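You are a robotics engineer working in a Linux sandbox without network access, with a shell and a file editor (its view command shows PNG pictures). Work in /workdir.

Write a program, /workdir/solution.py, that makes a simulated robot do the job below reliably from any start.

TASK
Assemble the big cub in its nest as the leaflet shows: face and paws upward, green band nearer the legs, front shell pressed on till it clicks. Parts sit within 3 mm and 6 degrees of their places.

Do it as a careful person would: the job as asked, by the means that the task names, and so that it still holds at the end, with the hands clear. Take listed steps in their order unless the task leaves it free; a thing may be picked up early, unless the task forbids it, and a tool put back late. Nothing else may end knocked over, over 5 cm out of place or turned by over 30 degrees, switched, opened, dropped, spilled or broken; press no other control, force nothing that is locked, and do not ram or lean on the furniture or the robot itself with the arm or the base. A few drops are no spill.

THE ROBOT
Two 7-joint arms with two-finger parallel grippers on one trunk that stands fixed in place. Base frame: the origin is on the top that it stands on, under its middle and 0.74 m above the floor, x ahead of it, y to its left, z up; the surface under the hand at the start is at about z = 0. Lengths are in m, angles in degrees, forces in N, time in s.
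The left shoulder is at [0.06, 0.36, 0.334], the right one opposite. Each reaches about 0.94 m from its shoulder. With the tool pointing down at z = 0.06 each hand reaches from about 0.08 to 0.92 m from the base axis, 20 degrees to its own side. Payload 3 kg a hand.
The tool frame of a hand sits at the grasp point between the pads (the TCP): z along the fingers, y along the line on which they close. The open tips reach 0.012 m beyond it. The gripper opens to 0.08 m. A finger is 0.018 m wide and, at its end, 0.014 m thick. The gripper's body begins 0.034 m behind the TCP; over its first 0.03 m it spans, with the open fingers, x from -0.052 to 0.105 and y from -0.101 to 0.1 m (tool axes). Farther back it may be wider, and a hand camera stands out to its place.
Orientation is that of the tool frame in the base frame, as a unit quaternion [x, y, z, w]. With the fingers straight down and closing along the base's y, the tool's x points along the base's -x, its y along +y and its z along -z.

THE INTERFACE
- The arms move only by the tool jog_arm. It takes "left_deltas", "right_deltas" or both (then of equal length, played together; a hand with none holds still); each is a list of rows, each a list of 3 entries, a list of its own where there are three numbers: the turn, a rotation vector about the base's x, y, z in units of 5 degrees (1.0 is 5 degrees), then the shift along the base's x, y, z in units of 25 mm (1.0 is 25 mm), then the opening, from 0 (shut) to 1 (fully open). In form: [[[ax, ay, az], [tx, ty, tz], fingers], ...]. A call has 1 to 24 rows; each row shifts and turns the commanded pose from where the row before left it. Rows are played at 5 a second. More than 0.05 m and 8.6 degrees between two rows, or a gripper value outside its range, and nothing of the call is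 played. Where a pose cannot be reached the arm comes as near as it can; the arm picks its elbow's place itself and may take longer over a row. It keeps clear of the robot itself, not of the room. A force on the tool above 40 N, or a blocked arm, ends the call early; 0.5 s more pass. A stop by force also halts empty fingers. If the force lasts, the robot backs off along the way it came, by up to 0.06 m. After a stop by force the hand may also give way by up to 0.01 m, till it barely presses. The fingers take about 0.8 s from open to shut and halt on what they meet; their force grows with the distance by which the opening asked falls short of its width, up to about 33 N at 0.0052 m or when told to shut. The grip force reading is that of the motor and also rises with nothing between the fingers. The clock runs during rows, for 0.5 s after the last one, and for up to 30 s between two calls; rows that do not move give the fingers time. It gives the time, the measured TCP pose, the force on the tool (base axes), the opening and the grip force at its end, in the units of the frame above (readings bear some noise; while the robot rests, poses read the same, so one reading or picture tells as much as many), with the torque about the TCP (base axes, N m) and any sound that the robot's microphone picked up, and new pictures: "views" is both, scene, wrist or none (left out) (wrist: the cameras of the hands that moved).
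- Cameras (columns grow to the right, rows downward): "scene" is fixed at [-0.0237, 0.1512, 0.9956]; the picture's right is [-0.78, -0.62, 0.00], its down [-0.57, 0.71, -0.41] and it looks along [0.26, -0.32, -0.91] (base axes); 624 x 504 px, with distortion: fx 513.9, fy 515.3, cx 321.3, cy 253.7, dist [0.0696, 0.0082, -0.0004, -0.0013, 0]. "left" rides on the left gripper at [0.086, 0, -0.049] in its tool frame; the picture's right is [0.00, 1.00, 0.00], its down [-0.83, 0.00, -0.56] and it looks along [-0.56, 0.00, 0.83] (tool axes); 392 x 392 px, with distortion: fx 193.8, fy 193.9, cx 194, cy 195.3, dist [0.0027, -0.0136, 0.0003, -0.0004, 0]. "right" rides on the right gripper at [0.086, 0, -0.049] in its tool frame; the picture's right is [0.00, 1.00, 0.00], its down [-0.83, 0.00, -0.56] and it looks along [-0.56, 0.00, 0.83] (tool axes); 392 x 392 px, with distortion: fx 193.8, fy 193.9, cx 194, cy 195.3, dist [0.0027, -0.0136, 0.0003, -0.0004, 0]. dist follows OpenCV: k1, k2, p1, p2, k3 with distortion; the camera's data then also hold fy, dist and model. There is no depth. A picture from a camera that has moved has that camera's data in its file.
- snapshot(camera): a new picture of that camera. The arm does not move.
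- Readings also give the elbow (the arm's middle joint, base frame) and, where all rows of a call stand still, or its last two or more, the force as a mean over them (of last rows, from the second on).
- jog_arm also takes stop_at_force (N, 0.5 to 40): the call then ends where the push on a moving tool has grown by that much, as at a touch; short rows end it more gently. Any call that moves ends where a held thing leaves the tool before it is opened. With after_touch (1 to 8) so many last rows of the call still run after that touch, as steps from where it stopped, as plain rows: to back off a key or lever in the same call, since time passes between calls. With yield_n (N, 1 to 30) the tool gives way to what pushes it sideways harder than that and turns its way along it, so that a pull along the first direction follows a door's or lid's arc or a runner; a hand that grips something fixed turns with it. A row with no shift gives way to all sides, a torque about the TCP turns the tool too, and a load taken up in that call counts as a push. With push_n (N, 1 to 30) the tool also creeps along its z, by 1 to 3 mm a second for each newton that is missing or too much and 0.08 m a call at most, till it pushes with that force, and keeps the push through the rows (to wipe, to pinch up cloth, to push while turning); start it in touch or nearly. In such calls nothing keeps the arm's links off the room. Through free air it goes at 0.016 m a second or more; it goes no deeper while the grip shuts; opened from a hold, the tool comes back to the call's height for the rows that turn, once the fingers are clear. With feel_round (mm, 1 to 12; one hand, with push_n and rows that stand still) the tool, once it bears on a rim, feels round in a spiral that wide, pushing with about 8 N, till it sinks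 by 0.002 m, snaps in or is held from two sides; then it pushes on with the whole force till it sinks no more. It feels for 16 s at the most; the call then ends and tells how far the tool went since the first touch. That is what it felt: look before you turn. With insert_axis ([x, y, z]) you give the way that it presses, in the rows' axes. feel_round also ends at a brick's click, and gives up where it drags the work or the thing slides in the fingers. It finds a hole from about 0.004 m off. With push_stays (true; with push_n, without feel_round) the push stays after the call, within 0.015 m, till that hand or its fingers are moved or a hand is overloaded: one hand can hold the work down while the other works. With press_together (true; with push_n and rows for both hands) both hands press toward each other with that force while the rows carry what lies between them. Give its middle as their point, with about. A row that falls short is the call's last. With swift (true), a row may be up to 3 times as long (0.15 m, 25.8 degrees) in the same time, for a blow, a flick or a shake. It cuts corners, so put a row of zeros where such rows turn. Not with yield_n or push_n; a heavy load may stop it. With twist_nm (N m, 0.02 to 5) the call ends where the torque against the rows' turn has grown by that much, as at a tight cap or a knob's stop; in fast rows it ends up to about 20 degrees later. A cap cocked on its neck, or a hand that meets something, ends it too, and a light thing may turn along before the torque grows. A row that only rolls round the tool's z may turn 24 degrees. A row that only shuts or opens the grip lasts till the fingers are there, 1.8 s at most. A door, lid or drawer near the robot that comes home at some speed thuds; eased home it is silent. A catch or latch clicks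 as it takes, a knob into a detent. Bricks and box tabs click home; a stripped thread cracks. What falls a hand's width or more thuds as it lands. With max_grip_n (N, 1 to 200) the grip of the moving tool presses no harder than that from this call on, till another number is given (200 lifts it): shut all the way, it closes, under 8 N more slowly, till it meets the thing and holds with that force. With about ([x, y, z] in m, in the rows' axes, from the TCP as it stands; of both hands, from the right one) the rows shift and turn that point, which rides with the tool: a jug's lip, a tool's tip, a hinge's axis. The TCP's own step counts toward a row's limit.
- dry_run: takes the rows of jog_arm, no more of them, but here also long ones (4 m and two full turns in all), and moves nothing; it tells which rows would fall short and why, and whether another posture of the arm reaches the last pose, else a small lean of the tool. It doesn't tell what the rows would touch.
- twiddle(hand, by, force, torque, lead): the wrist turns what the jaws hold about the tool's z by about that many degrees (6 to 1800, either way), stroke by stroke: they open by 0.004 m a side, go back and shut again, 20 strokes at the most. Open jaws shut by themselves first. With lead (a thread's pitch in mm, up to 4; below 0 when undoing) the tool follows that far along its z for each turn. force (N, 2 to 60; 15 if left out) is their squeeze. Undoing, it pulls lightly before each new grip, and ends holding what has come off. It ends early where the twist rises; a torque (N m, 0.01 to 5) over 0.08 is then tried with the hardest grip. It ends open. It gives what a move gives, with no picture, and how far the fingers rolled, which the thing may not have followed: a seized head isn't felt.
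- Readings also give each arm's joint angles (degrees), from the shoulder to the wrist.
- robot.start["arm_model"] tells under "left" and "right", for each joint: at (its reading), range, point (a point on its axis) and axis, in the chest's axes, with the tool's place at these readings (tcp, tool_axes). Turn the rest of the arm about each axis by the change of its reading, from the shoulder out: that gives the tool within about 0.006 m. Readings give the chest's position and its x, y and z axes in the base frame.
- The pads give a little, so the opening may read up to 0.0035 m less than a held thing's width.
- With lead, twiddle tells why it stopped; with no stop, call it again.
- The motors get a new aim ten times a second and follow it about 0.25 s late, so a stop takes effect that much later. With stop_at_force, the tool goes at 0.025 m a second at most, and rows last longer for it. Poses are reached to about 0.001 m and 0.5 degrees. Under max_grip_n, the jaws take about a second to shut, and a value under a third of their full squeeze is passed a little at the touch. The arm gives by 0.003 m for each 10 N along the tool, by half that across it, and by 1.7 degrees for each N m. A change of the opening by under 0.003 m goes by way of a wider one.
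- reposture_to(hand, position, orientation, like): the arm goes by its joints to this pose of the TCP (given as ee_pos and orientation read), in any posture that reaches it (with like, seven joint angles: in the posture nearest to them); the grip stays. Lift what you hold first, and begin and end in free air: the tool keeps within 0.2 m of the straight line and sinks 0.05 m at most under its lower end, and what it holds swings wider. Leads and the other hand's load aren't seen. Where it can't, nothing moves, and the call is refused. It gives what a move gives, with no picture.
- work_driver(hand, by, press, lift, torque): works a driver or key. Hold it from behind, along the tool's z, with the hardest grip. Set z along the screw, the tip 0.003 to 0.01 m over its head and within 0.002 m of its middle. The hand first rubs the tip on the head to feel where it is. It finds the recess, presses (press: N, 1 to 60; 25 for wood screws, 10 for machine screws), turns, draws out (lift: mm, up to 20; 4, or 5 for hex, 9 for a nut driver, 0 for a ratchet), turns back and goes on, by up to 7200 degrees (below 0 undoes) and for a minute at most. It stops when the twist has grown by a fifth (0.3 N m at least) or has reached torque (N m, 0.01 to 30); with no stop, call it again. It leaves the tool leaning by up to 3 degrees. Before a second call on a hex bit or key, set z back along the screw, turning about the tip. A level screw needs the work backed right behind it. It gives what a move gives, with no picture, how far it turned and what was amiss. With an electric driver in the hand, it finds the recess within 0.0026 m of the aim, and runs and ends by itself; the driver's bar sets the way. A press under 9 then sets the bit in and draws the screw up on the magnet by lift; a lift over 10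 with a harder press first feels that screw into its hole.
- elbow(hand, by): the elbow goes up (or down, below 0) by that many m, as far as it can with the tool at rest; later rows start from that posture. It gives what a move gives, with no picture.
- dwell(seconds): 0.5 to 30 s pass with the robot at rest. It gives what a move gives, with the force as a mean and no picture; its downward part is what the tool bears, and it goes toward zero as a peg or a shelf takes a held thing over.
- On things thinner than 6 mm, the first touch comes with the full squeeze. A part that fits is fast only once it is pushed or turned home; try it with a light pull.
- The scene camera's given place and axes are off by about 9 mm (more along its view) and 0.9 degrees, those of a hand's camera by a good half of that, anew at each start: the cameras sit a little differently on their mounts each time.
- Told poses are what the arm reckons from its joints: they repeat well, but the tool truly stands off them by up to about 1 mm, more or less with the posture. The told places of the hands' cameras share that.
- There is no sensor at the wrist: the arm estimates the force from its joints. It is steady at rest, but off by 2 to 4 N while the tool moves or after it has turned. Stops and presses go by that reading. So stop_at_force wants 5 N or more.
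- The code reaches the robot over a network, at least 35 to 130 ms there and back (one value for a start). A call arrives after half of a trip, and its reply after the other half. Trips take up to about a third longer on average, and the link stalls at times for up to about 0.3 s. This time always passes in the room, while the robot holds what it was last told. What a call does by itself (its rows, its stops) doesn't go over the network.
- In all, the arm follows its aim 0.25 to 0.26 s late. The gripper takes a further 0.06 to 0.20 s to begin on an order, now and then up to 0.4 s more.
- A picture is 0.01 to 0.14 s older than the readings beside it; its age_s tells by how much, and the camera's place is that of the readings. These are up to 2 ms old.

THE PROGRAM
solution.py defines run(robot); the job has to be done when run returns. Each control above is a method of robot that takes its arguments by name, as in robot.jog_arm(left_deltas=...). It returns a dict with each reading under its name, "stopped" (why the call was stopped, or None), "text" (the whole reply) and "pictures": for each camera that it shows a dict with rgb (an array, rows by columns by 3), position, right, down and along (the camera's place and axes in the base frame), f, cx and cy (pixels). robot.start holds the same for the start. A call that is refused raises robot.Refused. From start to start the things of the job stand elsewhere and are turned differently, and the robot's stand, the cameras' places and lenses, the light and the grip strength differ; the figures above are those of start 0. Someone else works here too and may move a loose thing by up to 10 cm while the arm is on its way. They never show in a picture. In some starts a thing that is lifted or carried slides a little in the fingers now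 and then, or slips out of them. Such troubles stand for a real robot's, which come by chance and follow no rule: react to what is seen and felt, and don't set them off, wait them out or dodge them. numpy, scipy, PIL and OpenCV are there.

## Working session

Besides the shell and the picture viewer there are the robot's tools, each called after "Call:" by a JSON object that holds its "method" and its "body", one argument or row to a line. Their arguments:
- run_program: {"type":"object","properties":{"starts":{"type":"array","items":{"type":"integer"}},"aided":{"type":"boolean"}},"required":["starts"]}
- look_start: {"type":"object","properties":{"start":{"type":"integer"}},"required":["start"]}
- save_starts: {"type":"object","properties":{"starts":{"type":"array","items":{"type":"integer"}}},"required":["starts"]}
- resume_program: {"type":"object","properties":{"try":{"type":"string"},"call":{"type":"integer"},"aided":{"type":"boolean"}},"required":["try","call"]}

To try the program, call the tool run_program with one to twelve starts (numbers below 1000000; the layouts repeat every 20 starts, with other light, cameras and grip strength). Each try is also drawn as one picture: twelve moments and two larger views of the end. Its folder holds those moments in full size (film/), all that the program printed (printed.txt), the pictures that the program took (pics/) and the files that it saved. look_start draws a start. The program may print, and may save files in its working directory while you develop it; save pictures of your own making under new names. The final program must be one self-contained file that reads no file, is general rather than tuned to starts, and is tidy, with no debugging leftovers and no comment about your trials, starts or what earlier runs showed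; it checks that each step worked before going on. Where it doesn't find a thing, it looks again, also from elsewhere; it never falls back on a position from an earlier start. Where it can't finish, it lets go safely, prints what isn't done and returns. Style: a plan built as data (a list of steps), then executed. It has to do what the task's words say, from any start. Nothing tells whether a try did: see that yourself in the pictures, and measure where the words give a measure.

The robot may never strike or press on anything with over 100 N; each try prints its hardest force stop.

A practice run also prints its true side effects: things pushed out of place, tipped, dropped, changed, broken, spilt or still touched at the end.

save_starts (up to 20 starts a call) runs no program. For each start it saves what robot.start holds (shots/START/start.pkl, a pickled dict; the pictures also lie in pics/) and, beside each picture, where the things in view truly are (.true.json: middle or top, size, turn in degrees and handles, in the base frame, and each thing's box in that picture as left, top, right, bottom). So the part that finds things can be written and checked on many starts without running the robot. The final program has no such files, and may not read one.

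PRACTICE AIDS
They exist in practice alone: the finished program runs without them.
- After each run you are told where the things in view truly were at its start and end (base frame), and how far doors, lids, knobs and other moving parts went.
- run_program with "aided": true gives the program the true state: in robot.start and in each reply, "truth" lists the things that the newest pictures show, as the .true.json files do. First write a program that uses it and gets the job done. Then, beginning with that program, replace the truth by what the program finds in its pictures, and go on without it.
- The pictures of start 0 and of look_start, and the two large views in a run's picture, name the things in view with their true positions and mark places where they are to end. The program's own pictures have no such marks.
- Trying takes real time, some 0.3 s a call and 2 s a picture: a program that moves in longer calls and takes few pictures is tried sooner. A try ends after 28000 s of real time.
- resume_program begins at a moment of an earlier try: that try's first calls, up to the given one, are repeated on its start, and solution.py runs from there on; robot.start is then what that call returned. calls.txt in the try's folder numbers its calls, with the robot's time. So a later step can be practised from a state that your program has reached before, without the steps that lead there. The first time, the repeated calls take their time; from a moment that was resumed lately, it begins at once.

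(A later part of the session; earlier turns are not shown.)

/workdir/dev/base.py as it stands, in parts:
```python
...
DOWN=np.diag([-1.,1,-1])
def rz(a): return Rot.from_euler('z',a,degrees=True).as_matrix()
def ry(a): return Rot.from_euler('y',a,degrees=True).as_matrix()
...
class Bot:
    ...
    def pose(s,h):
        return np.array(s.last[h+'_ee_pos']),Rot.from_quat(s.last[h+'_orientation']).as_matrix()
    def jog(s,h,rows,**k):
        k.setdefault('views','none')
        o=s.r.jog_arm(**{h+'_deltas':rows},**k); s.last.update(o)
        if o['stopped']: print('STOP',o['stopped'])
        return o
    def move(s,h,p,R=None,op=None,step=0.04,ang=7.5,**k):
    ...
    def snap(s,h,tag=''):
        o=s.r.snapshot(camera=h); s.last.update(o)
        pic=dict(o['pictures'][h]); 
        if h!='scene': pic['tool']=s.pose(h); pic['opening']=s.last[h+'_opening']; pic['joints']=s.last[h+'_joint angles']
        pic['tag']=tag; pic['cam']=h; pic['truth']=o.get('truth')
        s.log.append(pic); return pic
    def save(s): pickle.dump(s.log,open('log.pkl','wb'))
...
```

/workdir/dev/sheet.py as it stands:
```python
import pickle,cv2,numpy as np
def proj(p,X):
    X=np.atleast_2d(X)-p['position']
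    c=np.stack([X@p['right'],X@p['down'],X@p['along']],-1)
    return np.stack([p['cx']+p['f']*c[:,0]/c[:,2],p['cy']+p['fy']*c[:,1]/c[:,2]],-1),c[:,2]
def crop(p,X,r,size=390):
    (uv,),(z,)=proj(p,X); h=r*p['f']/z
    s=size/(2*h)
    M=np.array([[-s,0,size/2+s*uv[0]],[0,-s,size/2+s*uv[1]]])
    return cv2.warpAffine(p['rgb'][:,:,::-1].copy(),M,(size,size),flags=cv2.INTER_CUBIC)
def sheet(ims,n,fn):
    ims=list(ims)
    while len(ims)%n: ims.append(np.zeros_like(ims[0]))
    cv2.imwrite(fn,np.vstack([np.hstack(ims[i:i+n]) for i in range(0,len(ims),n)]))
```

View /workdir/v/a.png

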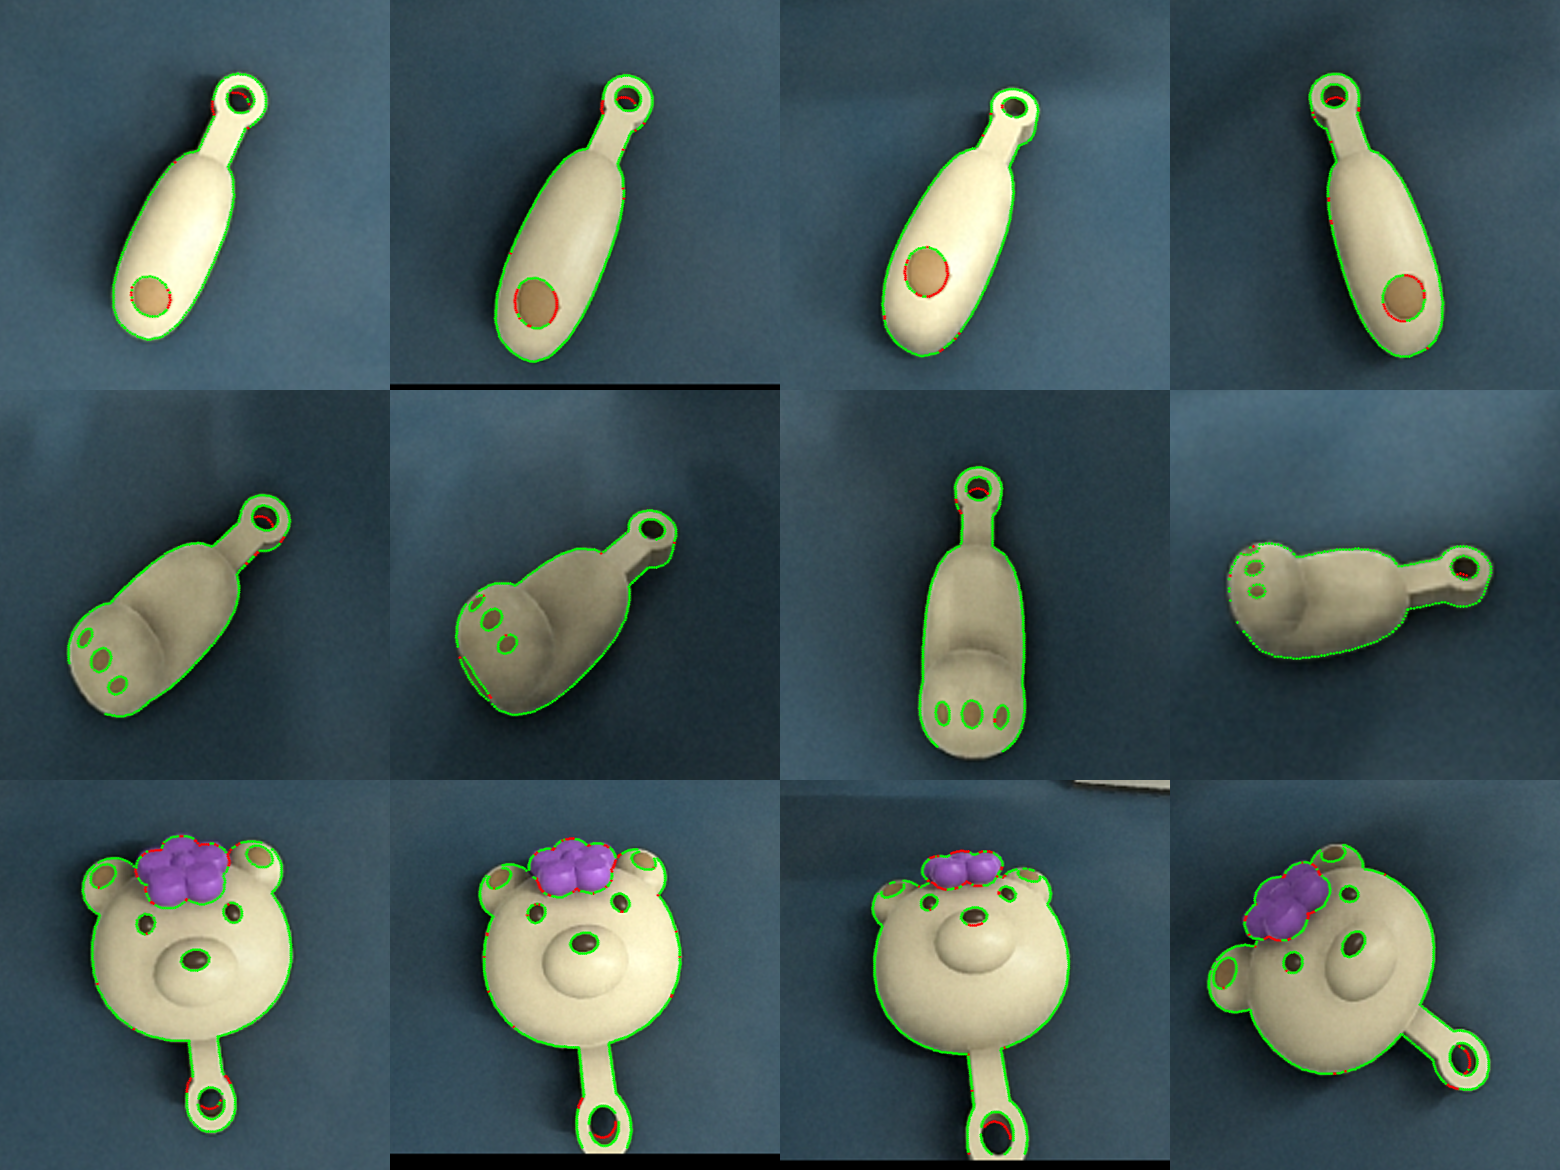

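View /workdir/v/b.png

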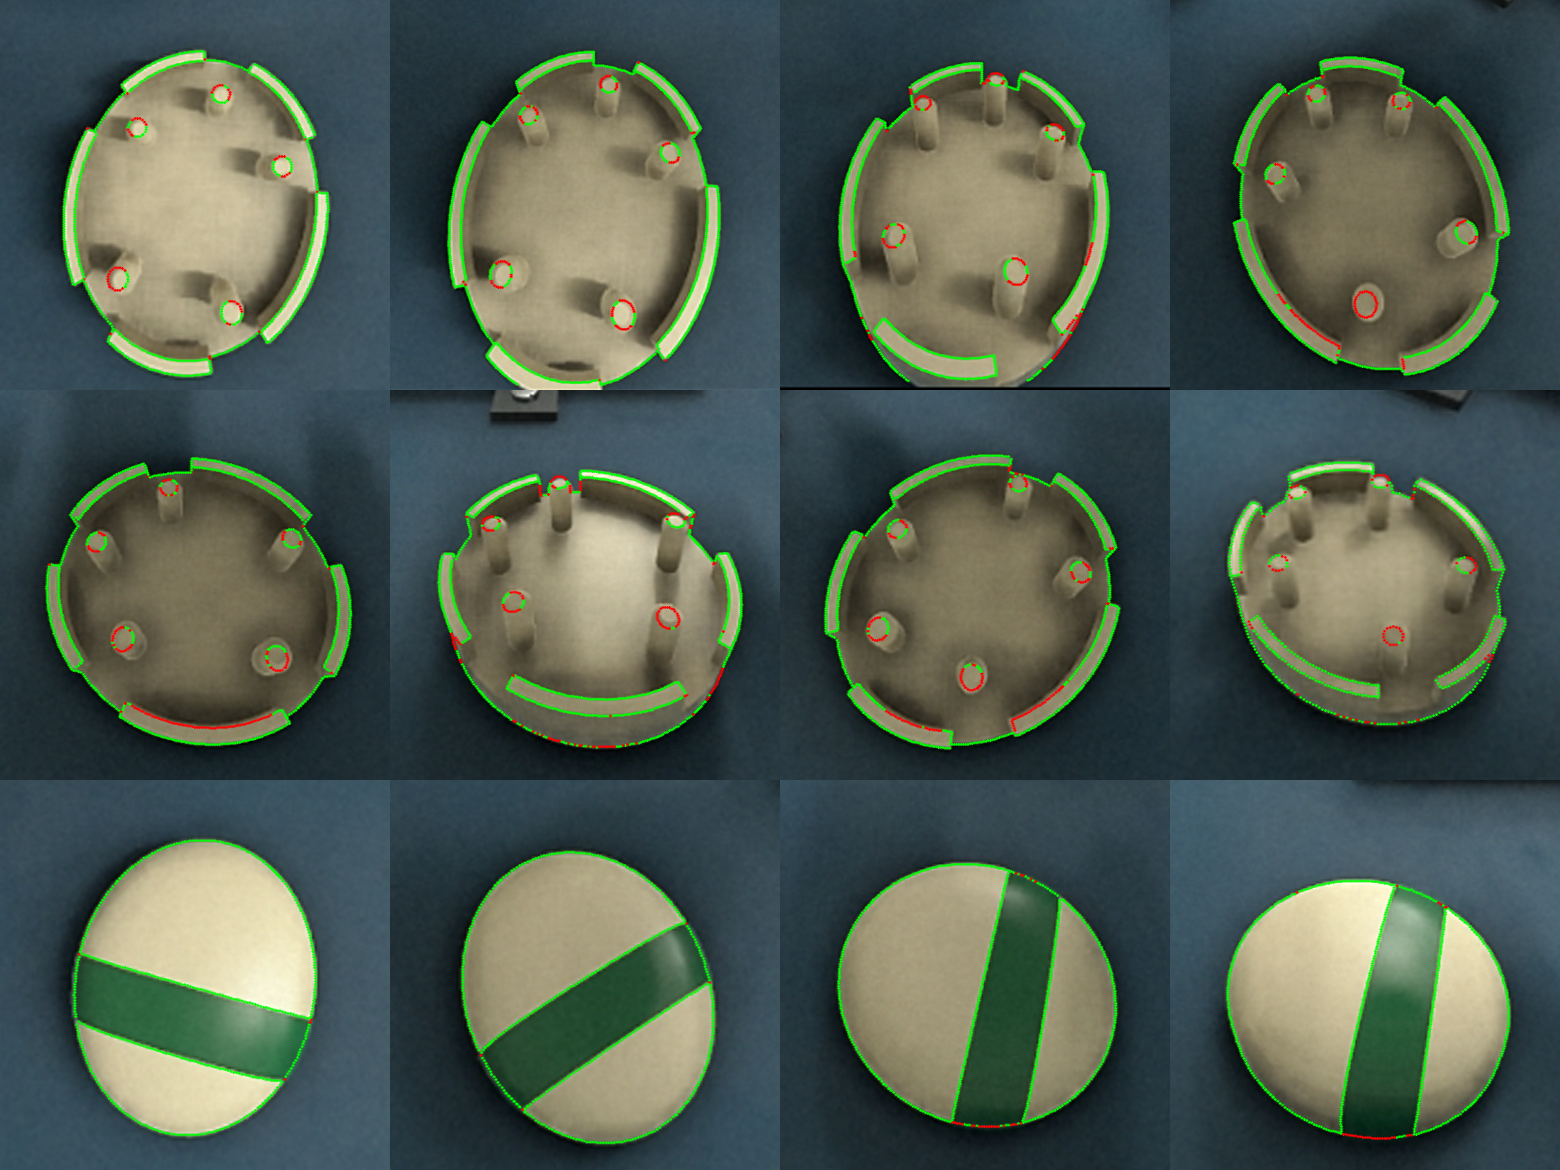

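```bash
cd /workdir; cat > dev/e3.py <<'EOF'
def run(robot):
    b=Bot(robot)
    b.move('right',[0.35,-0.5,0.35])
    b.move('left',[0.3,0.2,0.25])
    def dry(h,poses):
        p0,R0=b.pose(h); rows=[]
        for p,R in poses:
            p=np.array(p)
            rows.append([(Rot.from_matrix(R@R0.T).as_rotvec(degrees=True)/5).tolist(),((p-p0)/0.025).tolist(),1.0]); p0,R0=p,R
        try:
            o=robot.dry_run(**{h+'_deltas':rows}); print({k:v for k,v in o.items()})
        except robot.Refused as e: print('refused',e)
    dry('left',[([0.3,0.1,0.1],DOWN),([0.3,0.1,0.012],DOWN)])
    dry('left',[([0.2,0.0,0.1],DOWN),([0.2,0.0,0.012],DOWN),([0.17,0,0.012],DOWN),([0.15,0,0.012],DOWN),([0.13,0,0.012],DOWN),([0.1,0,0.012],DOWN),([0.05,0,0.012],DOWN)])
    dry('left',[([0.25,0.0,0.1],rz(-90)@DOWN),([0.25,0.0,0.012],rz(-180)@DOWN)]+[([x,0,0.012],rz(-180)@DOWN) for x in (0.17,0.15,0.13,0.11,0.09,0.07)])
    dry('left',[([0.25,0.0,0.1],rz(a)@DOWN) for a in (60,90,110,130,150,170,190)])
    dry('left',[([0.2,0.2,0.1],DOWN),([0.092,0.224,0.1],DOWN),([0.092,0.224,0.015],DOWN)])
    dry('left',[([0.35,-0.3,0.3],DOWN),([0.35,-0.45,0.3],DOWN)])
    # commanded against measured
    print(b.pose('left')[0]); robot.dwell(seconds=1)
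    for i in range(4):
        o=b.jog('left',[[[0,0,0],[0,0,0],1.0]]); print(o['left_ee_pos'],o['left_orientation'],o['time'])
    for i in range(4):
        o=b.jog('left',[[[0,0,0],[0.01,0,0],1.0]]); print(o['left_ee_pos'],o['left_orientation'],o['time'])
    o=b.jog('left',[[[0,0,0],[1.6,0,0],1.0]]); print(o['left_ee_pos'],o['time'])
    o=b.jog('left',[[[0,0,0],[-1.6,0,0],1.0]]); print(o['left_ee_pos'],o['time'])
    for i in range(4):
        o=robot.dwell(seconds=0.5); print(o['left_ee_pos'],o['left_orientation'],o['time'])
    for p,yaw,pitch in [([0.22,0.1,0.25],-90,-20),([0.22,0.05,0.2],-150,-25),([0.22,0.0,0.15],-180,-30),([0.22,-0.05,0.2],-210,-25),([0.2,0.0,0.35],-180,0)]:
        b.move('left',p,rz(yaw)@ry(pitch)@DOWN); robot.dwell(seconds=0.5); b.snap('left'); print(b.last['left_joint angles'])
    b.snap('scene')
    b.save()
EOF
cat dev/base.py dev/e3.py > solution.py
```

```text
(no output)
```

Call:
{"method": "run_program", "body": {
  "starts": [6],
  "aided": true
}}

```text
start 6: the program ran to its end; ended at 35 s after 39 calls; force stops 0; side effects: none; picture: runs/004_start6/film.png
truly, at the start (base frame, m): back shell middle [0.22, 0.196, 0.014], turned -104.0 degrees; big cub arm middle [0.265, -0.2, 0.009], turned 63.0 degrees; big cub arm middle [0.093, 0.162, 0.009], turned -34.0 degrees; big cub leg middle [0.167, -0.136, 0.014], turned -47.0 degrees; big cub leg middle [0.422, -0.199, 0.014], turned 76.0 degrees; big cub head middle [0.351, 0.338, 0.018], turned -83.0 degrees; front shell middle [0.332, 0.187, 0.009], turned -105.0 degrees; big cub leaflet middle [0.512, 0.069, 0.133], turned -98.0 degrees
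truly, at the end (base frame, m): back shell middle [0.22, 0.196, 0.014], turned -104.0 degrees; big cub arm middle [0.265, -0.2, 0.009], turned 63.0 degrees; big cub arm middle [0.093, 0.162, 0.009], turned -34.0 degrees; big cub leg middle [0.167, -0.136, 0.014], turned -47.0 degrees; big cub leg middle [0.422, -0.199, 0.014], turned 76.0 degrees; big cub head middle [0.351, 0.338, 0.018], turned -83.0 degrees; front shell middle [0.332, 0.187, 0.009], turned -105.0 degrees; trial mould leaflet middle [0.489, -0.67, 0.133], turned -90.0 degrees; top plate middle [0.295, -0.445, 0.007], turned -87.0 degrees; cavity insert middle [0.205, -0.505, 0.011], turned -82.0 degrees; cavity insert middle [0.205, -0.437, 0.011], turned -96.0 degrees; big cub leaflet middle [0.512, 0.069, 0.133], turned -98.0 degrees
tilt': 0, 'foot_top_z': [0.0, 0.265]}], 'pictures': {}}
{'stopped': None, 'text': 'left hand would fall short: row 2 (row 2: the arm would meet the other arm; short by 0.101 m and 0.0 degrees; no clear posture reaches the last pose from here)', 'left hand would fall short': 'row 2 (row 2: the arm would meet the other arm; short by 0.101 m and 0.0 degrees; no clear posture reaches the last pose from here)', 'truth': [{'name': 'back shell', 'centre': [0.22, 0.196, 0.014], 'size': [0.05, 0.058, 0.027], 'yaw': -104.0, 'tilt': 0, 'foot_top_z': [0.0, 0.027]}, {'name': 'big cub arm', 'centre': [0.265, -0.2, 0.009], 'size': [0.017, 0.053, 0.018], 'yaw': 63.0, 'tilt': 3, 'foot_top_z': [-0.001, 0.018]}, {'name': 'big cub arm', 'centre': [0.093, 0.162, 0.009], 'size': [0.017, 0.053, 0.018], 'yaw': -34.0, 'tilt': 3, 'foot_top_z': [-0.001, 0.018]}, {'name': 'big cub leg', 'centre': [0.167, -0.136, 0.014], 'size': [0.02, 0.054, 0.027], 'yaw': -47.0, 'tilt': 0, 'foot_top_z': [0.0, 0.027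]}, {'name': 'big cub leg', 'centre': [0.422, -0.199, 0.014], 'size': [0.02, 0.054, 0.027], 'yaw': 76.0, 'tilt': 0, 'foot_top_z': [0.0, 0.027]}, {'name': 'big cub head', 'centre': [0.351, 0.338, 0.018], 'size': [0.051, 0.063, 0.035], 'yaw': -83.0, 'tilt': 0, 'foot_top_z': [0.0, 0.035]}, {'name': 'front shell', 'centre': [0.332, 0.187, 0.009], 'size': [0.05, 0.058, 0.017], 'yaw': -105.0, 'tilt': 0, 'foot_top_z': [0.0, 0.017]}, {'name': 'big cub leaflet', 'centre': [0.512, 0.069, 0.133], 'size': [0.42, 0.193, 0.265], 'yaw': -98.0, 'tilt': 0, 'foot_top_z': [0.0, 0.265]}], 'pictures': {}}
[0.299  0.2009 0.2495]
[0.2994, 0.2008, 0.2497] [0.0, 1.0, 0.0, 0.0] 8.2
[0.2994, 0.2008, 0.2497] [0.0, 1.0, 0.0, 0.0] 8.9
[0.2994, 0.2008, 0.2497] [0.0, 1.0, 0.0, 0.0] 9.7
[0.2994, 0.2008, 0.2497] [0.0, 1.0, 0.0, 0.0] 10.4
[0.3004, 0.2001, 0.2494] [0.0, 1.0, 0.0, -0.001] 11.2
[0.3002, 0.2003, 0.2496] [0.0, 1.0, 0.0, 0.0] 12.0
[0.3002, 0.2003, 0.2496] [0.0, 1.0, 0.0, 0.0] 12.7
[0.3002, 0.2003, 0.2496] [0.0, 1.0, 0.0, 0.0] 13.5
[0.3406, 0.2009, 0.249] 14.2
[0.3006, 0.2005, 0.2495] 15.0
[0.3007, 0.2005, 0.2494] [0.0, 1.0, 0.0, 0.0] 16.1
[0.3007, 0.2005, 0.2495] [0.0, 1.0, 0.0, 0.0] 17.1
[0.3007, 0.2005, 0.2495] [0.0, 1.0, 0.0, 0.0] 18.2
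[0.3007, 0.2005, 0.2495] [0.0, 1.0, 0.0, 0.0] 19.2
[16.9, -61.7, 44.0, 173.6, 62.9, 60.5, -78.1]
[11.8, -24.8, 43.0, 159.0, 51.8, 57.5, -134.4]
[9.6, 3.4, 47.6, 145.5, 28.3, 53.0, -143.9]
[13.8, 6.4, 50.1, 132.4, 9.9, 64.6, -151.2]
[17.4, -42.6, 44.2, 143.8, 30.1, 71.8, -136.9]
```

```bash
cd /workdir; d=$(ls -d runs/* | tail -1); cat $d/printed.txt | cut -c1-1200; python3 -c "
import sys; sys.path.insert(0,'dev')
from sheet import *
L=pickle.load(open('$d/log.pkl','rb'))
sheet([p['rgb'][::-1,::-1,::-1] for p in L[:5]]+[cv2.resize(L[5]['rgb'][:,:,::-1],(392,392))],3,'v/a.png')"
```

```text
{'stopped': None, 'text': 'every row is in reach', 'every row is in reach': '', 'truth': [{'name': 'back shell', 'centre': [0.22, 0.196, 0.014], 'size': [0.05, 0.058, 0.027], 'yaw': -104.0, 'tilt': 0, 'foot_top_z': [0.0, 0.027]}, {'name': 'big cub arm', 'centre': [0.265, -0.2, 0.009], 'size': [0.017, 0.053, 0.018], 'yaw': 63.0, 'tilt': 3, 'foot_top_z': [-0.001, 0.018]}, {'name': 'big cub arm', 'centre': [0.093, 0.162, 0.009], 'size': [0.017, 0.053, 0.018], 'yaw': -34.0, 'tilt': 3, 'foot_top_z': [-0.001, 0.018]}, {'name': 'big cub leg', 'centre': [0.167, -0.136, 0.014], 'size': [0.02, 0.054, 0.027], 'yaw': -47.0, 'tilt': 0, 'foot_top_z': [0.0, 0.027]}, {'name': 'big cub leg', 'centre': [0.422, -0.199, 0.014], 'size': [0.02, 0.054, 0.027], 'yaw': 76.0, 'tilt': 0, 'foot_top_z': [0.0, 0.027]}, {'name': 'big cub head', 'centre': [0.351, 0.338, 0.018], 'size': [0.051, 0.063, 0.035], 'yaw': -83.0, 'tilt': 0, 'foot_top_z': [0.0, 0.035]}, {'name': 'front shell', 'centre': [0.332, 0.187, 0.009], 'size': [0.05, 0.058, 0.017], 'yaw': -105.0, 'tilt': 0, 'foot_top_z': [0.0, 0.017]}, {'name': 'big cub leaflet', 'centre': [0.512, 0.069, 0.133], 'size': [0.42, 0.193, 0.265], 'yaw': -98.0, 'tilt': 0
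{'stopped': None, 'text': "left hand would fall short: row 5, 6, 7 (row 5: the arm would meet the robot's body; short by 0.013 m and 0.0 degrees; no clear posture reaches the last pose from here)", 'left hand would fall short': "row 5, 6, 7 (row 5: the arm would meet the robot's body; short by 0.013 m and 0.0 degrees; no clear posture reaches the last pose from here)", 'truth': [{'name': 'back shell', 'centre': [0.22, 0.196, 0.014], 'size': [0.05, 0.058, 0.027], 'yaw': -104.0, 'tilt': 0, 'foot_top_z': [0.0, 0.027]}, {'name': 'big cub arm', 'centre': [0.265, -0.2, 0.009], 'size': [0.017, 0.053, 0.018], 'yaw': 63.0, 'tilt': 3, 'foot_top_z': [-0.001, 0.018]}, {'name': 'big cub arm', 'centre': [0.093, 0.162, 0.009], 'size': [0.017, 0.053, 0.018], 'yaw': -34.0, 'tilt': 3, 'foot_top_z': [-0.001, 0.018]}, {'name': 'big cub leg', 'centre': [0.167, -0.136, 0.014], 'size': [0.02, 0.054, 0.027], 'yaw': -47.0, 'tilt': 0, 'foot_top_z': [0.0, 0.027]}, {'name': 'big cub leg', 'centre': [0.422, -0.199, 0.014], 'size': [0.02, 0.054, 0.027], 'yaw': 76.0, 'tilt': 0, 'foot_top_z': [0.0, 0.027]}, {'name': 'big cub head', 'centre': [0.351, 0.338, 0.018], 'size': [0.051, 0.063, 0.035], 'yaw': -83.0, 'til
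{'stopped': None, 'text': "left hand would fall short: row 8 (row 8: the arm would meet the robot's body; short by 0.016 m and 0.0 degrees; no clear posture reaches the last pose from here; it does with the tool turned by [-21.0, 21.0, 0.0] degrees about the base axes)", 'left hand would fall short': "row 8 (row 8: the arm would meet the robot's body; short by 0.016 m and 0.0 degrees; no clear posture reaches the last pose from here; it does with the tool turned by [-21.0, 21.0, 0.0] degrees about the base axes)", 'truth': [{'name': 'back shell', 'centre': [0.22, 0.196, 0.014], 'size': [0.05, 0.058, 0.027], 'yaw': -104.0, 'tilt': 0, 'foot_top_z': [0.0, 0.027]}, {'name': 'big cub arm', 'centre': [0.265, -0.2, 0.009], 'size': [0.017, 0.053, 0.018], 'yaw': 63.0, 'tilt': 3, 'foot_top_z': [-0.001, 0.018]}, {'name': 'big cub arm', 'centre': [0.093, 0.162, 0.009], 'size': [0.017, 0.053, 0.018], 'yaw': -34.0, 'tilt': 3, 'foot_top_z': [-0.001, 0.018]}, {'name': 'big cub leg', 'centre': [0.167, -0.136, 0.014], 'size': [0.02, 0.054, 0.027], 'yaw': -47.0, 'tilt': 0, 'foot_top_z': [0.0, 0.027]}, {'name': 'big cub leg', 'centre': [0.422, -0.199, 0.014], 'size': [0.02, 0.054, 0.027], 'yaw': 76.0,
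{'stopped': None, 'text': "left hand would fall short: row 3, 4, 5, 6, 7 (row 3: the arm would meet the robot's body; short by 0.0 m and 4.0 degrees; another posture of the arm reaches the last pose)", 'left hand would fall short': "row 3, 4, 5, 6, 7 (row 3: the arm would meet the robot's body; short by 0.0 m and 4.0 degrees; another posture of the arm reaches the last pose)", 'truth': [{'name': 'back shell', 'centre': [0.22, 0.196, 0.014], 'size': [0.05, 0.058, 0.027], 'yaw': -104.0, 'tilt': 0, 'foot_top_z': [0.0, 0.027]}, {'name': 'big cub arm', 'centre': [0.265, -0.2, 0.009], 'size': [0.017, 0.053, 0.018], 'yaw': 63.0, 'tilt': 3, 'foot_top_z': [-0.001, 0.018]}, {'name': 'big cub arm', 'centre': [0.093, 0.162, 0.009], 'size': [0.017, 0.053, 0.018], 'yaw': -34.0, 'tilt': 3, 'foot_top_z': [-0.001, 0.018]}, {'name': 'big cub leg', 'centre': [0.167, -0.136, 0.014], 'size': [0.02, 0.054, 0.027], 'yaw': -47.0, 'tilt': 0, 'foot_top_z': [0.0, 0.027]}, {'name': 'big cub leg', 'centre': [0.422, -0.199, 0.014], 'size': [0.02, 0.054, 0.027], 'yaw': 76.0, 'tilt': 0, 'foot_top_z': [0.0, 0.027]}, {'name': 'big cub head', 'centre': [0.351, 0.338, 0.018], 'size': [0.051, 0.063, 0.035], 'yaw': -83
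{'stopped': None, 'text': 'left hand would fall short: row 1, 2, 3 (row 1: joint 2, 4 at its end (1 is at the shoulder); short by 0.093 m and 0.0 degrees; no clear posture reaches the last pose from here)', 'left hand would fall short': 'row 1, 2, 3 (row 1: joint 2, 4 at its end (1 is at the shoulder); short by 0.093 m and 0.0 degrees; no clear posture reaches the last pose from here)', 'truth': [{'name': 'back shell', 'centre': [0.22, 0.196, 0.014], 'size': [0.05, 0.058, 0.027], 'yaw': -104.0, 'tilt': 0, 'foot_top_z': [0.0, 0.027]}, {'name': 'big cub arm', 'centre': [0.265, -0.2, 0.009], 'size': [0.017, 0.053, 0.018], 'yaw': 63.0, 'tilt': 3, 'foot_top_z': [-0.001, 0.018]}, {'name': 'big cub arm', 'centre': [0.093, 0.162, 0.009], 'size': [0.017, 0.053, 0.018], 'yaw': -34.0, 'tilt': 3, 'foot_top_z': [-0.001, 0.018]}, {'name': 'big cub leg', 'centre': [0.167, -0.136, 0.014], 'size': [0.02, 0.054, 0.027], 'yaw': -47.0, 'tilt': 0, 'foot_top_z': [0.0, 0.027]}, {'name': 'big cub leg', 'centre': [0.422, -0.199, 0.014], 'size': [0.02, 0.054, 0.027], 'yaw': 76.0, 'tilt': 0, 'foot_top_z': [0.0, 0.027]}, {'name': 'big cub head', 'centre': [0.351, 0.338, 0.018], 'size': [0.051, 0.063, 0.035], 
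{'stopped': None, 'text': 'left hand would fall short: row 2 (row 2: the arm would meet the other arm; short by 0.101 m and 0.0 degrees; no clear posture reaches the last pose from here)', 'left hand would fall short': 'row 2 (row 2: the arm would meet the other arm; short by 0.101 m and 0.0 degrees; no clear posture reaches the last pose from here)', 'truth': [{'name': 'back shell', 'centre': [0.22, 0.196, 0.014], 'size': [0.05, 0.058, 0.027], 'yaw': -104.0, 'tilt': 0, 'foot_top_z': [0.0, 0.027]}, {'name': 'big cub arm', 'centre': [0.265, -0.2, 0.009], 'size': [0.017, 0.053, 0.018], 'yaw': 63.0, 'tilt': 3, 'foot_top_z': [-0.001, 0.018]}, {'name': 'big cub arm', 'centre': [0.093, 0.162, 0.009], 'size': [0.017, 0.053, 0.018], 'yaw': -34.0, 'tilt': 3, 'foot_top_z': [-0.001, 0.018]}, {'name': 'big cub leg', 'centre': [0.167, -0.136, 0.014], 'size': [0.02, 0.054, 0.027], 'yaw': -47.0, 'tilt': 0, 'foot_top_z': [0.0, 0.027]}, {'name': 'big cub leg', 'centre': [0.422, -0.199, 0.014], 'size': [0.02, 0.054, 0.027], 'yaw': 76.0, 'tilt': 0, 'foot_top_z': [0.0, 0.027]}, {'name': 'big cub head', 'centre': [0.351, 0.338, 0.018], 'size': [0.051, 0.063, 0.035], 'yaw': -83.0, 'tilt': 0, 'foot_top_z
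[0.299  0.2009 0.2495]
[0.2994, 0.2008, 0.2497] [0.0, 1.0, 0.0, 0.0] 8.2
[0.2994, 0.2008, 0.2497] [0.0, 1.0, 0.0, 0.0] 8.9
[0.2994, 0.2008, 0.2497] [0.0, 1.0, 0.0, 0.0] 9.7
[0.2994, 0.2008, 0.2497] [0.0, 1.0, 0.0, 0.0] 10.4
[0.3004, 0.2001, 0.2494] [0.0, 1.0, 0.0, -0.001] 11.2
[0.3002, 0.2003, 0.2496] [0.0, 1.0, 0.0, 0.0] 12.0
[0.3002, 0.2003, 0.2496] [0.0, 1.0, 0.0, 0.0] 12.7
[0.3002, 0.2003, 0.2496] [0.0, 1.0, 0.0, 0.0] 13.5
[0.3406, 0.2009, 0.249] 14.2
[0.3006, 0.2005, 0.2495] 15.0
[0.3007, 0.2005, 0.2494] [0.0, 1.0, 0.0, 0.0] 16.1
[0.3007, 0.2005, 0.2495] [0.0, 1.0, 0.0, 0.0] 17.1
[0.3007, 0.2005, 0.2495] [0.0, 1.0, 0.0, 0.0] 18.2
[0.3007, 0.2005, 0.2495] [0.0, 1.0, 0.0, 0.0] 19.2
[16.9, -61.7, 44.0, 173.6, 62.9, 60.5, -78.1]
[11.8, -24.8, 43.0, 159.0, 51.8, 57.5, -134.4]
[9.6, 3.4, 47.6, 145.5, 28.3, 53.0, -143.9]
[13.8, 6.4, 50.1, 132.4, 9.9, 64.6, -151.2]
[17.4, -42.6, 44.2, 143.8, 30.1, 71.8, -136.9]
```

View /workdir/v/a.png

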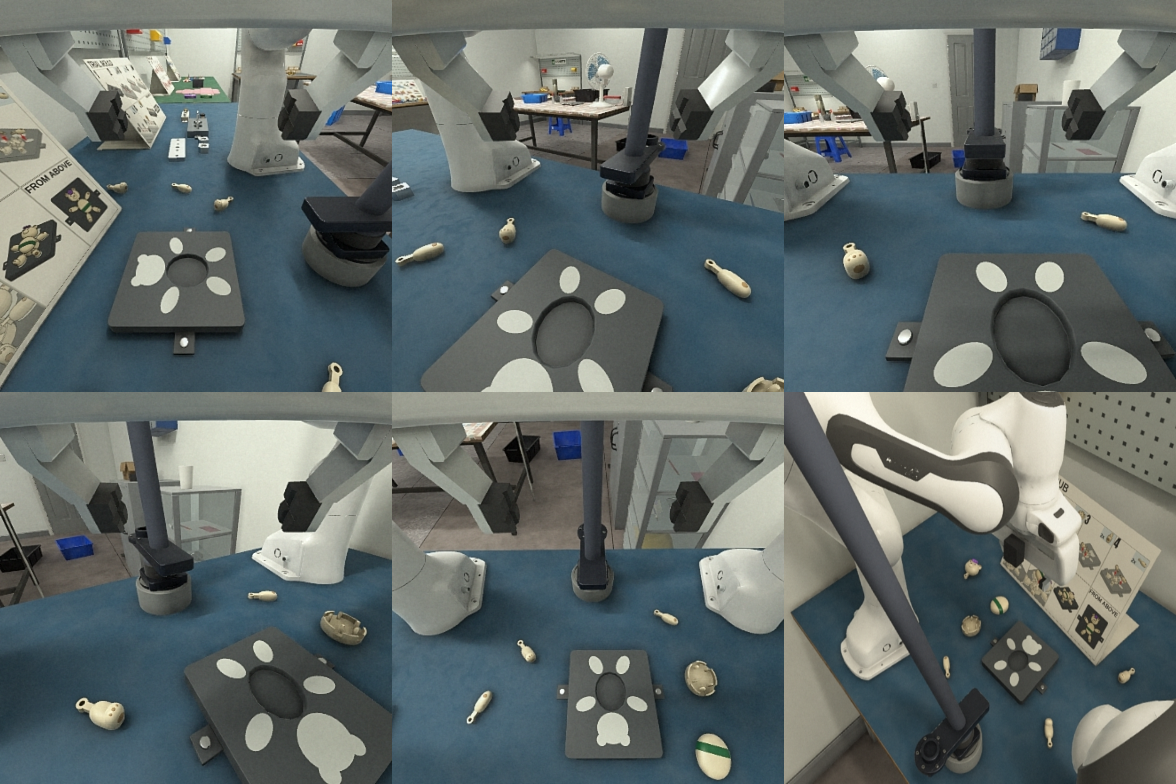

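```bash
cd /workdir; cat > dev/e4.py <<'EOF'
import time
def run(robot):
    b=Bot(robot)
    b.move('right',[0.35,-0.4,0.4])
    b.move('left',[0.38,0.3,0.42])
    def rep(h,p,R,like=None):
        t=b.last['time']; t0=time.time()
        try:
            k=dict(like=like) if like else {}
            o=robot.reposture_to(hand=h,position=list(p),orientation=Rot.from_matrix(R).as_quat().tolist(),**k); b.last.update(o)
            print('rep',round(o['time']-t,2),round(time.time()-t0,1),o['stopped'],o[h+'_ee_pos'],o[h+'_joint angles'],[l for l in o['text'].split('\n') if not l.startswith(('left_','right_','time','chest'))])
        except robot.Refused as e: print('refused',e)
    for yaw,pitch in [(0,-45),(60,-45),(110,-45)]:
        b.move('left',[0.3,0.05,0.42],rz(yaw)@ry(pitch)@DOWN); robot.dwell(seconds=0.5); b.snap('left'); print(b.last['left_joint angles'])
    b.move('left',[0.35,0.2,0.4],DOWN); print(b.last['left_joint angles'])
    rep('left',[0.35,0.2,0.4],DOWN,[30,-30,0,150,0,60,30])
    rep('left',[0.35,0.2,0.4],DOWN,[25,-30,5,150,5,60,30])
    rep('left',[0.35,0.2,0.4],rz(170)@DOWN,[30,-30,0,150,0,60,-160])
    rep('left',[0.3,0.1,0.3],rz(170)@DOWN)
    rep('left',[0.25,0.0,0.15],rz(0)@DOWN,[60,-30,0,150,0,60,60])
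    rep('left',[0.25,0.0,0.1],rz(0)@DOWN,b.last['left_joint angles'])
    rng=np.random.default_rng(0); c=np.array([0.25,0,0.1])
    for i in range(14):
        d=rng.normal(size=3)*(0.0005 if i<8 else 0.005); c=c+d
        o=b.jog('left',[[[0,0,0],(d/0.025).tolist(),1.0]],views='wrist'); pc=o['pictures']['left']
        C=np.stack([pc['right'],pc['down'],pc['along']],1)@np.array([[0,-0.82706,-0.56213],[1,0,0],[0,-0.56213,0.82706]]).T
        print((d*1000).round(2),((np.array(o['left_ee_pos'])-c)*1000).round(2),((pc['position']-C@[0.086,0,-0.0485]-c)*1000).round(2),Rot.from_matrix(C@DOWN.T).as_rotvec(degrees=True).round(2),o['left_joint angles'])
    b.snap('scene')
    b.save()
EOF
cat dev/base.py dev/e4.py > solution.py
```

```text
(no output)
```

Call:
{"method": "run_program", "body": {
  "starts": [15]
}}

```text
start 15: the program ran to its end; ended at 45 s after 33 calls; force stops 0; side effects: none; picture: runs/005_start15/film.png
truly, at the start (base frame, m): back shell middle [0.112, 0.13, 0.014], turned -72.0 degrees; big cub arm middle [0.2, -0.213, 0.009], turned 172.0 degrees; big cub arm middle [0.0, -0.194, 0.009], turned 4.0 degrees; big cub leg middle [0.107, -0.171, 0.014], turned -170.0 degrees; big cub leg middle [0.246, -0.279, 0.014], turned 165.0 degrees; big cub head middle [0.007, 0.121, 0.018], turned -73.0 degrees; big cub leaflet middle [0.402, -0.082, 0.133], turned -85.0 degrees; top plate middle [0.195, -0.495, 0.007], turned -87.0 degrees
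truly, at the end (base frame, m): back shell middle [0.112, 0.13, 0.014], turned -72.0 degrees; big cub arm middle [0.2, -0.213, 0.009], turned 172.0 degrees; big cub arm middle [0.0, -0.194, 0.009], turned 4.0 degrees; big cub leg middle [0.107, -0.171, 0.014], turned -170.0 degrees; big cub leg middle [0.246, -0.279, 0.014], turned 165.0 degrees; big cub head middle [0.007, 0.121, 0.018], turned -73.0 degrees; front shell middle [0.214, 0.148, 0.009], turned -20.0 degrees; big cub leaflet middle [0.402, -0.082, 0.133], turned -85.0 degrees; top plate middle [0.195, -0.495, 0.007], turned -87.0 degrees
[21.9, -53.8, 38.2, 155.4, -8.0, 43.3, 59.4]
[-11.5, -47.8, 64.0, 127.1, -2.5, 87.3, 99.4]
[-47.3, -59.9, 73.9, 105.2, 17.4, 122.4, 117.5]
[-0.7, -46.0, 23.0, 146.0, 16.8, 78.2, 12.3]
rep 1.7 0.9 None [0.3498, 0.2, 0.4001] [28.3, -41.9, 0.4, 146.5, 0.4, 75.4, 28.4] []
rep 0.8 0.3 None [0.3498, 0.2001, 0.4001] [28.2, -41.9, 0.5, 146.6, 0.4, 75.3, 28.3] []
rep 5.3 1.8 None [0.3502, 0.1998, 0.3999] [31.3, -41.9, -1.9, 146.6, -1.3, 75.2, -159.7] []
rep 1.2 0.8 None [0.3002, 0.0996, 0.3004] [43.6, -32.9, 3.7, 155.3, 2.2, 57.5, -144.3] []
rep 5.7 2.2 None [0.2503, -0.0001, 0.1503] [53.8, -3.6, 8.5, 154.9, 0.8, 28.6, 61.9] []
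rep 1.0 0.7 None [0.2497, 0.0003, 0.0997] [62.4, 5.5, -0.2, 155.0, -0.2, 19.6, 62.6] []
[ 0.06 -0.07  0.32] [-0.36  0.47 -0.42] [-0.6   0.41 -0.44] [-0.02 -0.19  0.24] [62.5, 5.4, -0.3, 155.0, -0.3, 19.6, 62.7]
[ 0.05 -0.27  0.18] [ 0.28 -0.07  0.4 ] [ 0.04 -0.1   0.38] [-0.01 -0.19  0.25] [62.5, 5.3, -0.3, 154.8, -0.3, 19.8, 62.7]
[ 0.65  0.47 -0.35] [ 0.53 -0.04 -0.35] [ 0.2   0.04 -0.36] [ 0.02 -0.19  0.25] [62.4, 5.6, -0.4, 154.8, -0.3, 19.6, 62.5]
[-0.63 -0.31  0.02] [ 0.27 -0.33 -0.57] [-0.16 -0.38 -0.26] [-0.02 -0.21  0.24] [62.5, 5.6, -0.3, 154.8, -0.3, 19.6, 62.7]
[-1.16 -0.11 -0.62] [-0.27 -0.12  0.05] [-0.31  0.03  0.15] [-0.02 -0.19  0.24] [62.6, 5.5, -0.2, 155.0, -0.3, 19.5, 62.9]
[-0.37 -0.27 -0.16] [0.19 0.15 0.21] [0.15 0.31 0.29] [-0.01 -0.19  0.24] [62.5, 5.5, -0.2, 155.0, -0.3, 19.5, 62.8]
[ 0.21  0.52 -0.06] [-0.01 -0.37  0.28] [-0.06 -0.12  0.36] [-0.01 -0.19  0.24] [62.5, 5.5, -0.2, 155.0, -0.3, 19.5, 62.8]
[ 0.68 -0.33  0.18] [-0.7  -0.04  0.1 ] [-0.74  0.22  0.18] [-0.01 -0.19  0.24] [62.5, 5.5, -0.2, 155.0, -0.3, 19.5, 62.8]
[ 4.52  0.47 -3.72] [0.29 0.09 0.22] [-0.16  0.    0.3 ] [ 0.   -0.19  0.27] [62.1, 6.4, -0.4, 154.5, -0.2, 19.1, 62.1]
[-4.61 -2.29  1.1 ] [0.1  0.38 0.12] [-0.41  0.35  0.26] [-0.03 -0.23  0.25] [62.5, 6.1, -0.2, 154.6, -0.4, 19.2, 63.0]
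[-5.05 -1.05 -0.8 ] [ 0.04 -0.37 -0.39] [-0.49 -0.57 -0.18] [ 0.02 -0.2   0.26] [63.0, 6.3, 0.1, 154.7, -0.5, 19.0, 63.8]
[2.7  1.07 1.78] [-0.16 -0.14 -0.06] [-0.39 -0.17  0.22] [-0.02 -0.19  0.26] [62.7, 5.9, 0.0, 154.8, -0.4, 19.3, 63.3]
[-3.27 -0.65  3.92] [0.11 0.2  0.72] [-0.09  0.23  0.58] [-0.06 -0.24  0.25] [62.9, 4.9, 0.2, 155.1, -0.5, 19.9, 63.7]
[ 7.47 -6.3   7.57] [0.14 0.1  0.45] [-0.3   0.13  0.42] [-0.02 -0.18  0.23] [62.5, 4.7, 0.1, 153.5, -0.3, 21.9, 63.1]
```

```bash
cd /workdir; d=$(ls -d runs/* | tail -1); cat $d/printed.txt | cut -c1-300|head -12; python3 -c "
import sys; sys.path.insert(0,'dev')
from sheet import *
L=pickle.load(open('$d/log.pkl','rb'))
sheet([p['rgb'][::-1,::-1,::-1] for p in L[:3]]+[cv2.resize(L[3]['rgb'][:,:,::-1],(392,392))],4,'v/a.png')"; cp $d/film.png v/b.png
```

```text
[21.9, -53.8, 38.2, 155.4, -8.0, 43.3, 59.4]
[-11.5, -47.8, 64.0, 127.1, -2.5, 87.3, 99.4]
[-47.3, -59.9, 73.9, 105.2, 17.4, 122.4, 117.5]
[-0.7, -46.0, 23.0, 146.0, 16.8, 78.2, 12.3]
rep 1.7 0.9 None [0.3498, 0.2, 0.4001] [28.3, -41.9, 0.4, 146.5, 0.4, 75.4, 28.4] []
rep 0.8 0.3 None [0.3498, 0.2001, 0.4001] [28.2, -41.9, 0.5, 146.6, 0.4, 75.3, 28.3] []
rep 5.3 1.8 None [0.3502, 0.1998, 0.3999] [31.3, -41.9, -1.9, 146.6, -1.3, 75.2, -159.7] []
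rep 1.2 0.8 None [0.3002, 0.0996, 0.3004] [43.6, -32.9, 3.7, 155.3, 2.2, 57.5, -144.3] []
rep 5.7 2.2 None [0.2503, -0.0001, 0.1503] [53.8, -3.6, 8.5, 154.9, 0.8, 28.6, 61.9] []
rep 1.0 0.7 None [0.2497, 0.0003, 0.0997] [62.4, 5.5, -0.2, 155.0, -0.2, 19.6, 62.6] []
[ 0.06 -0.07  0.32] [-0.36  0.47 -0.42] [-0.6   0.41 -0.44] [-0.02 -0.19  0.24] [62.5, 5.4, -0.3, 155.0, -0.3, 19.6, 62.7]
[ 0.05 -0.27  0.18] [ 0.28 -0.07  0.4 ] [ 0.04 -0.1   0.38] [-0.01 -0.19  0.25] [62.5, 5.3, -0.3, 154.8, -0.3, 19.8, 62.7]
```

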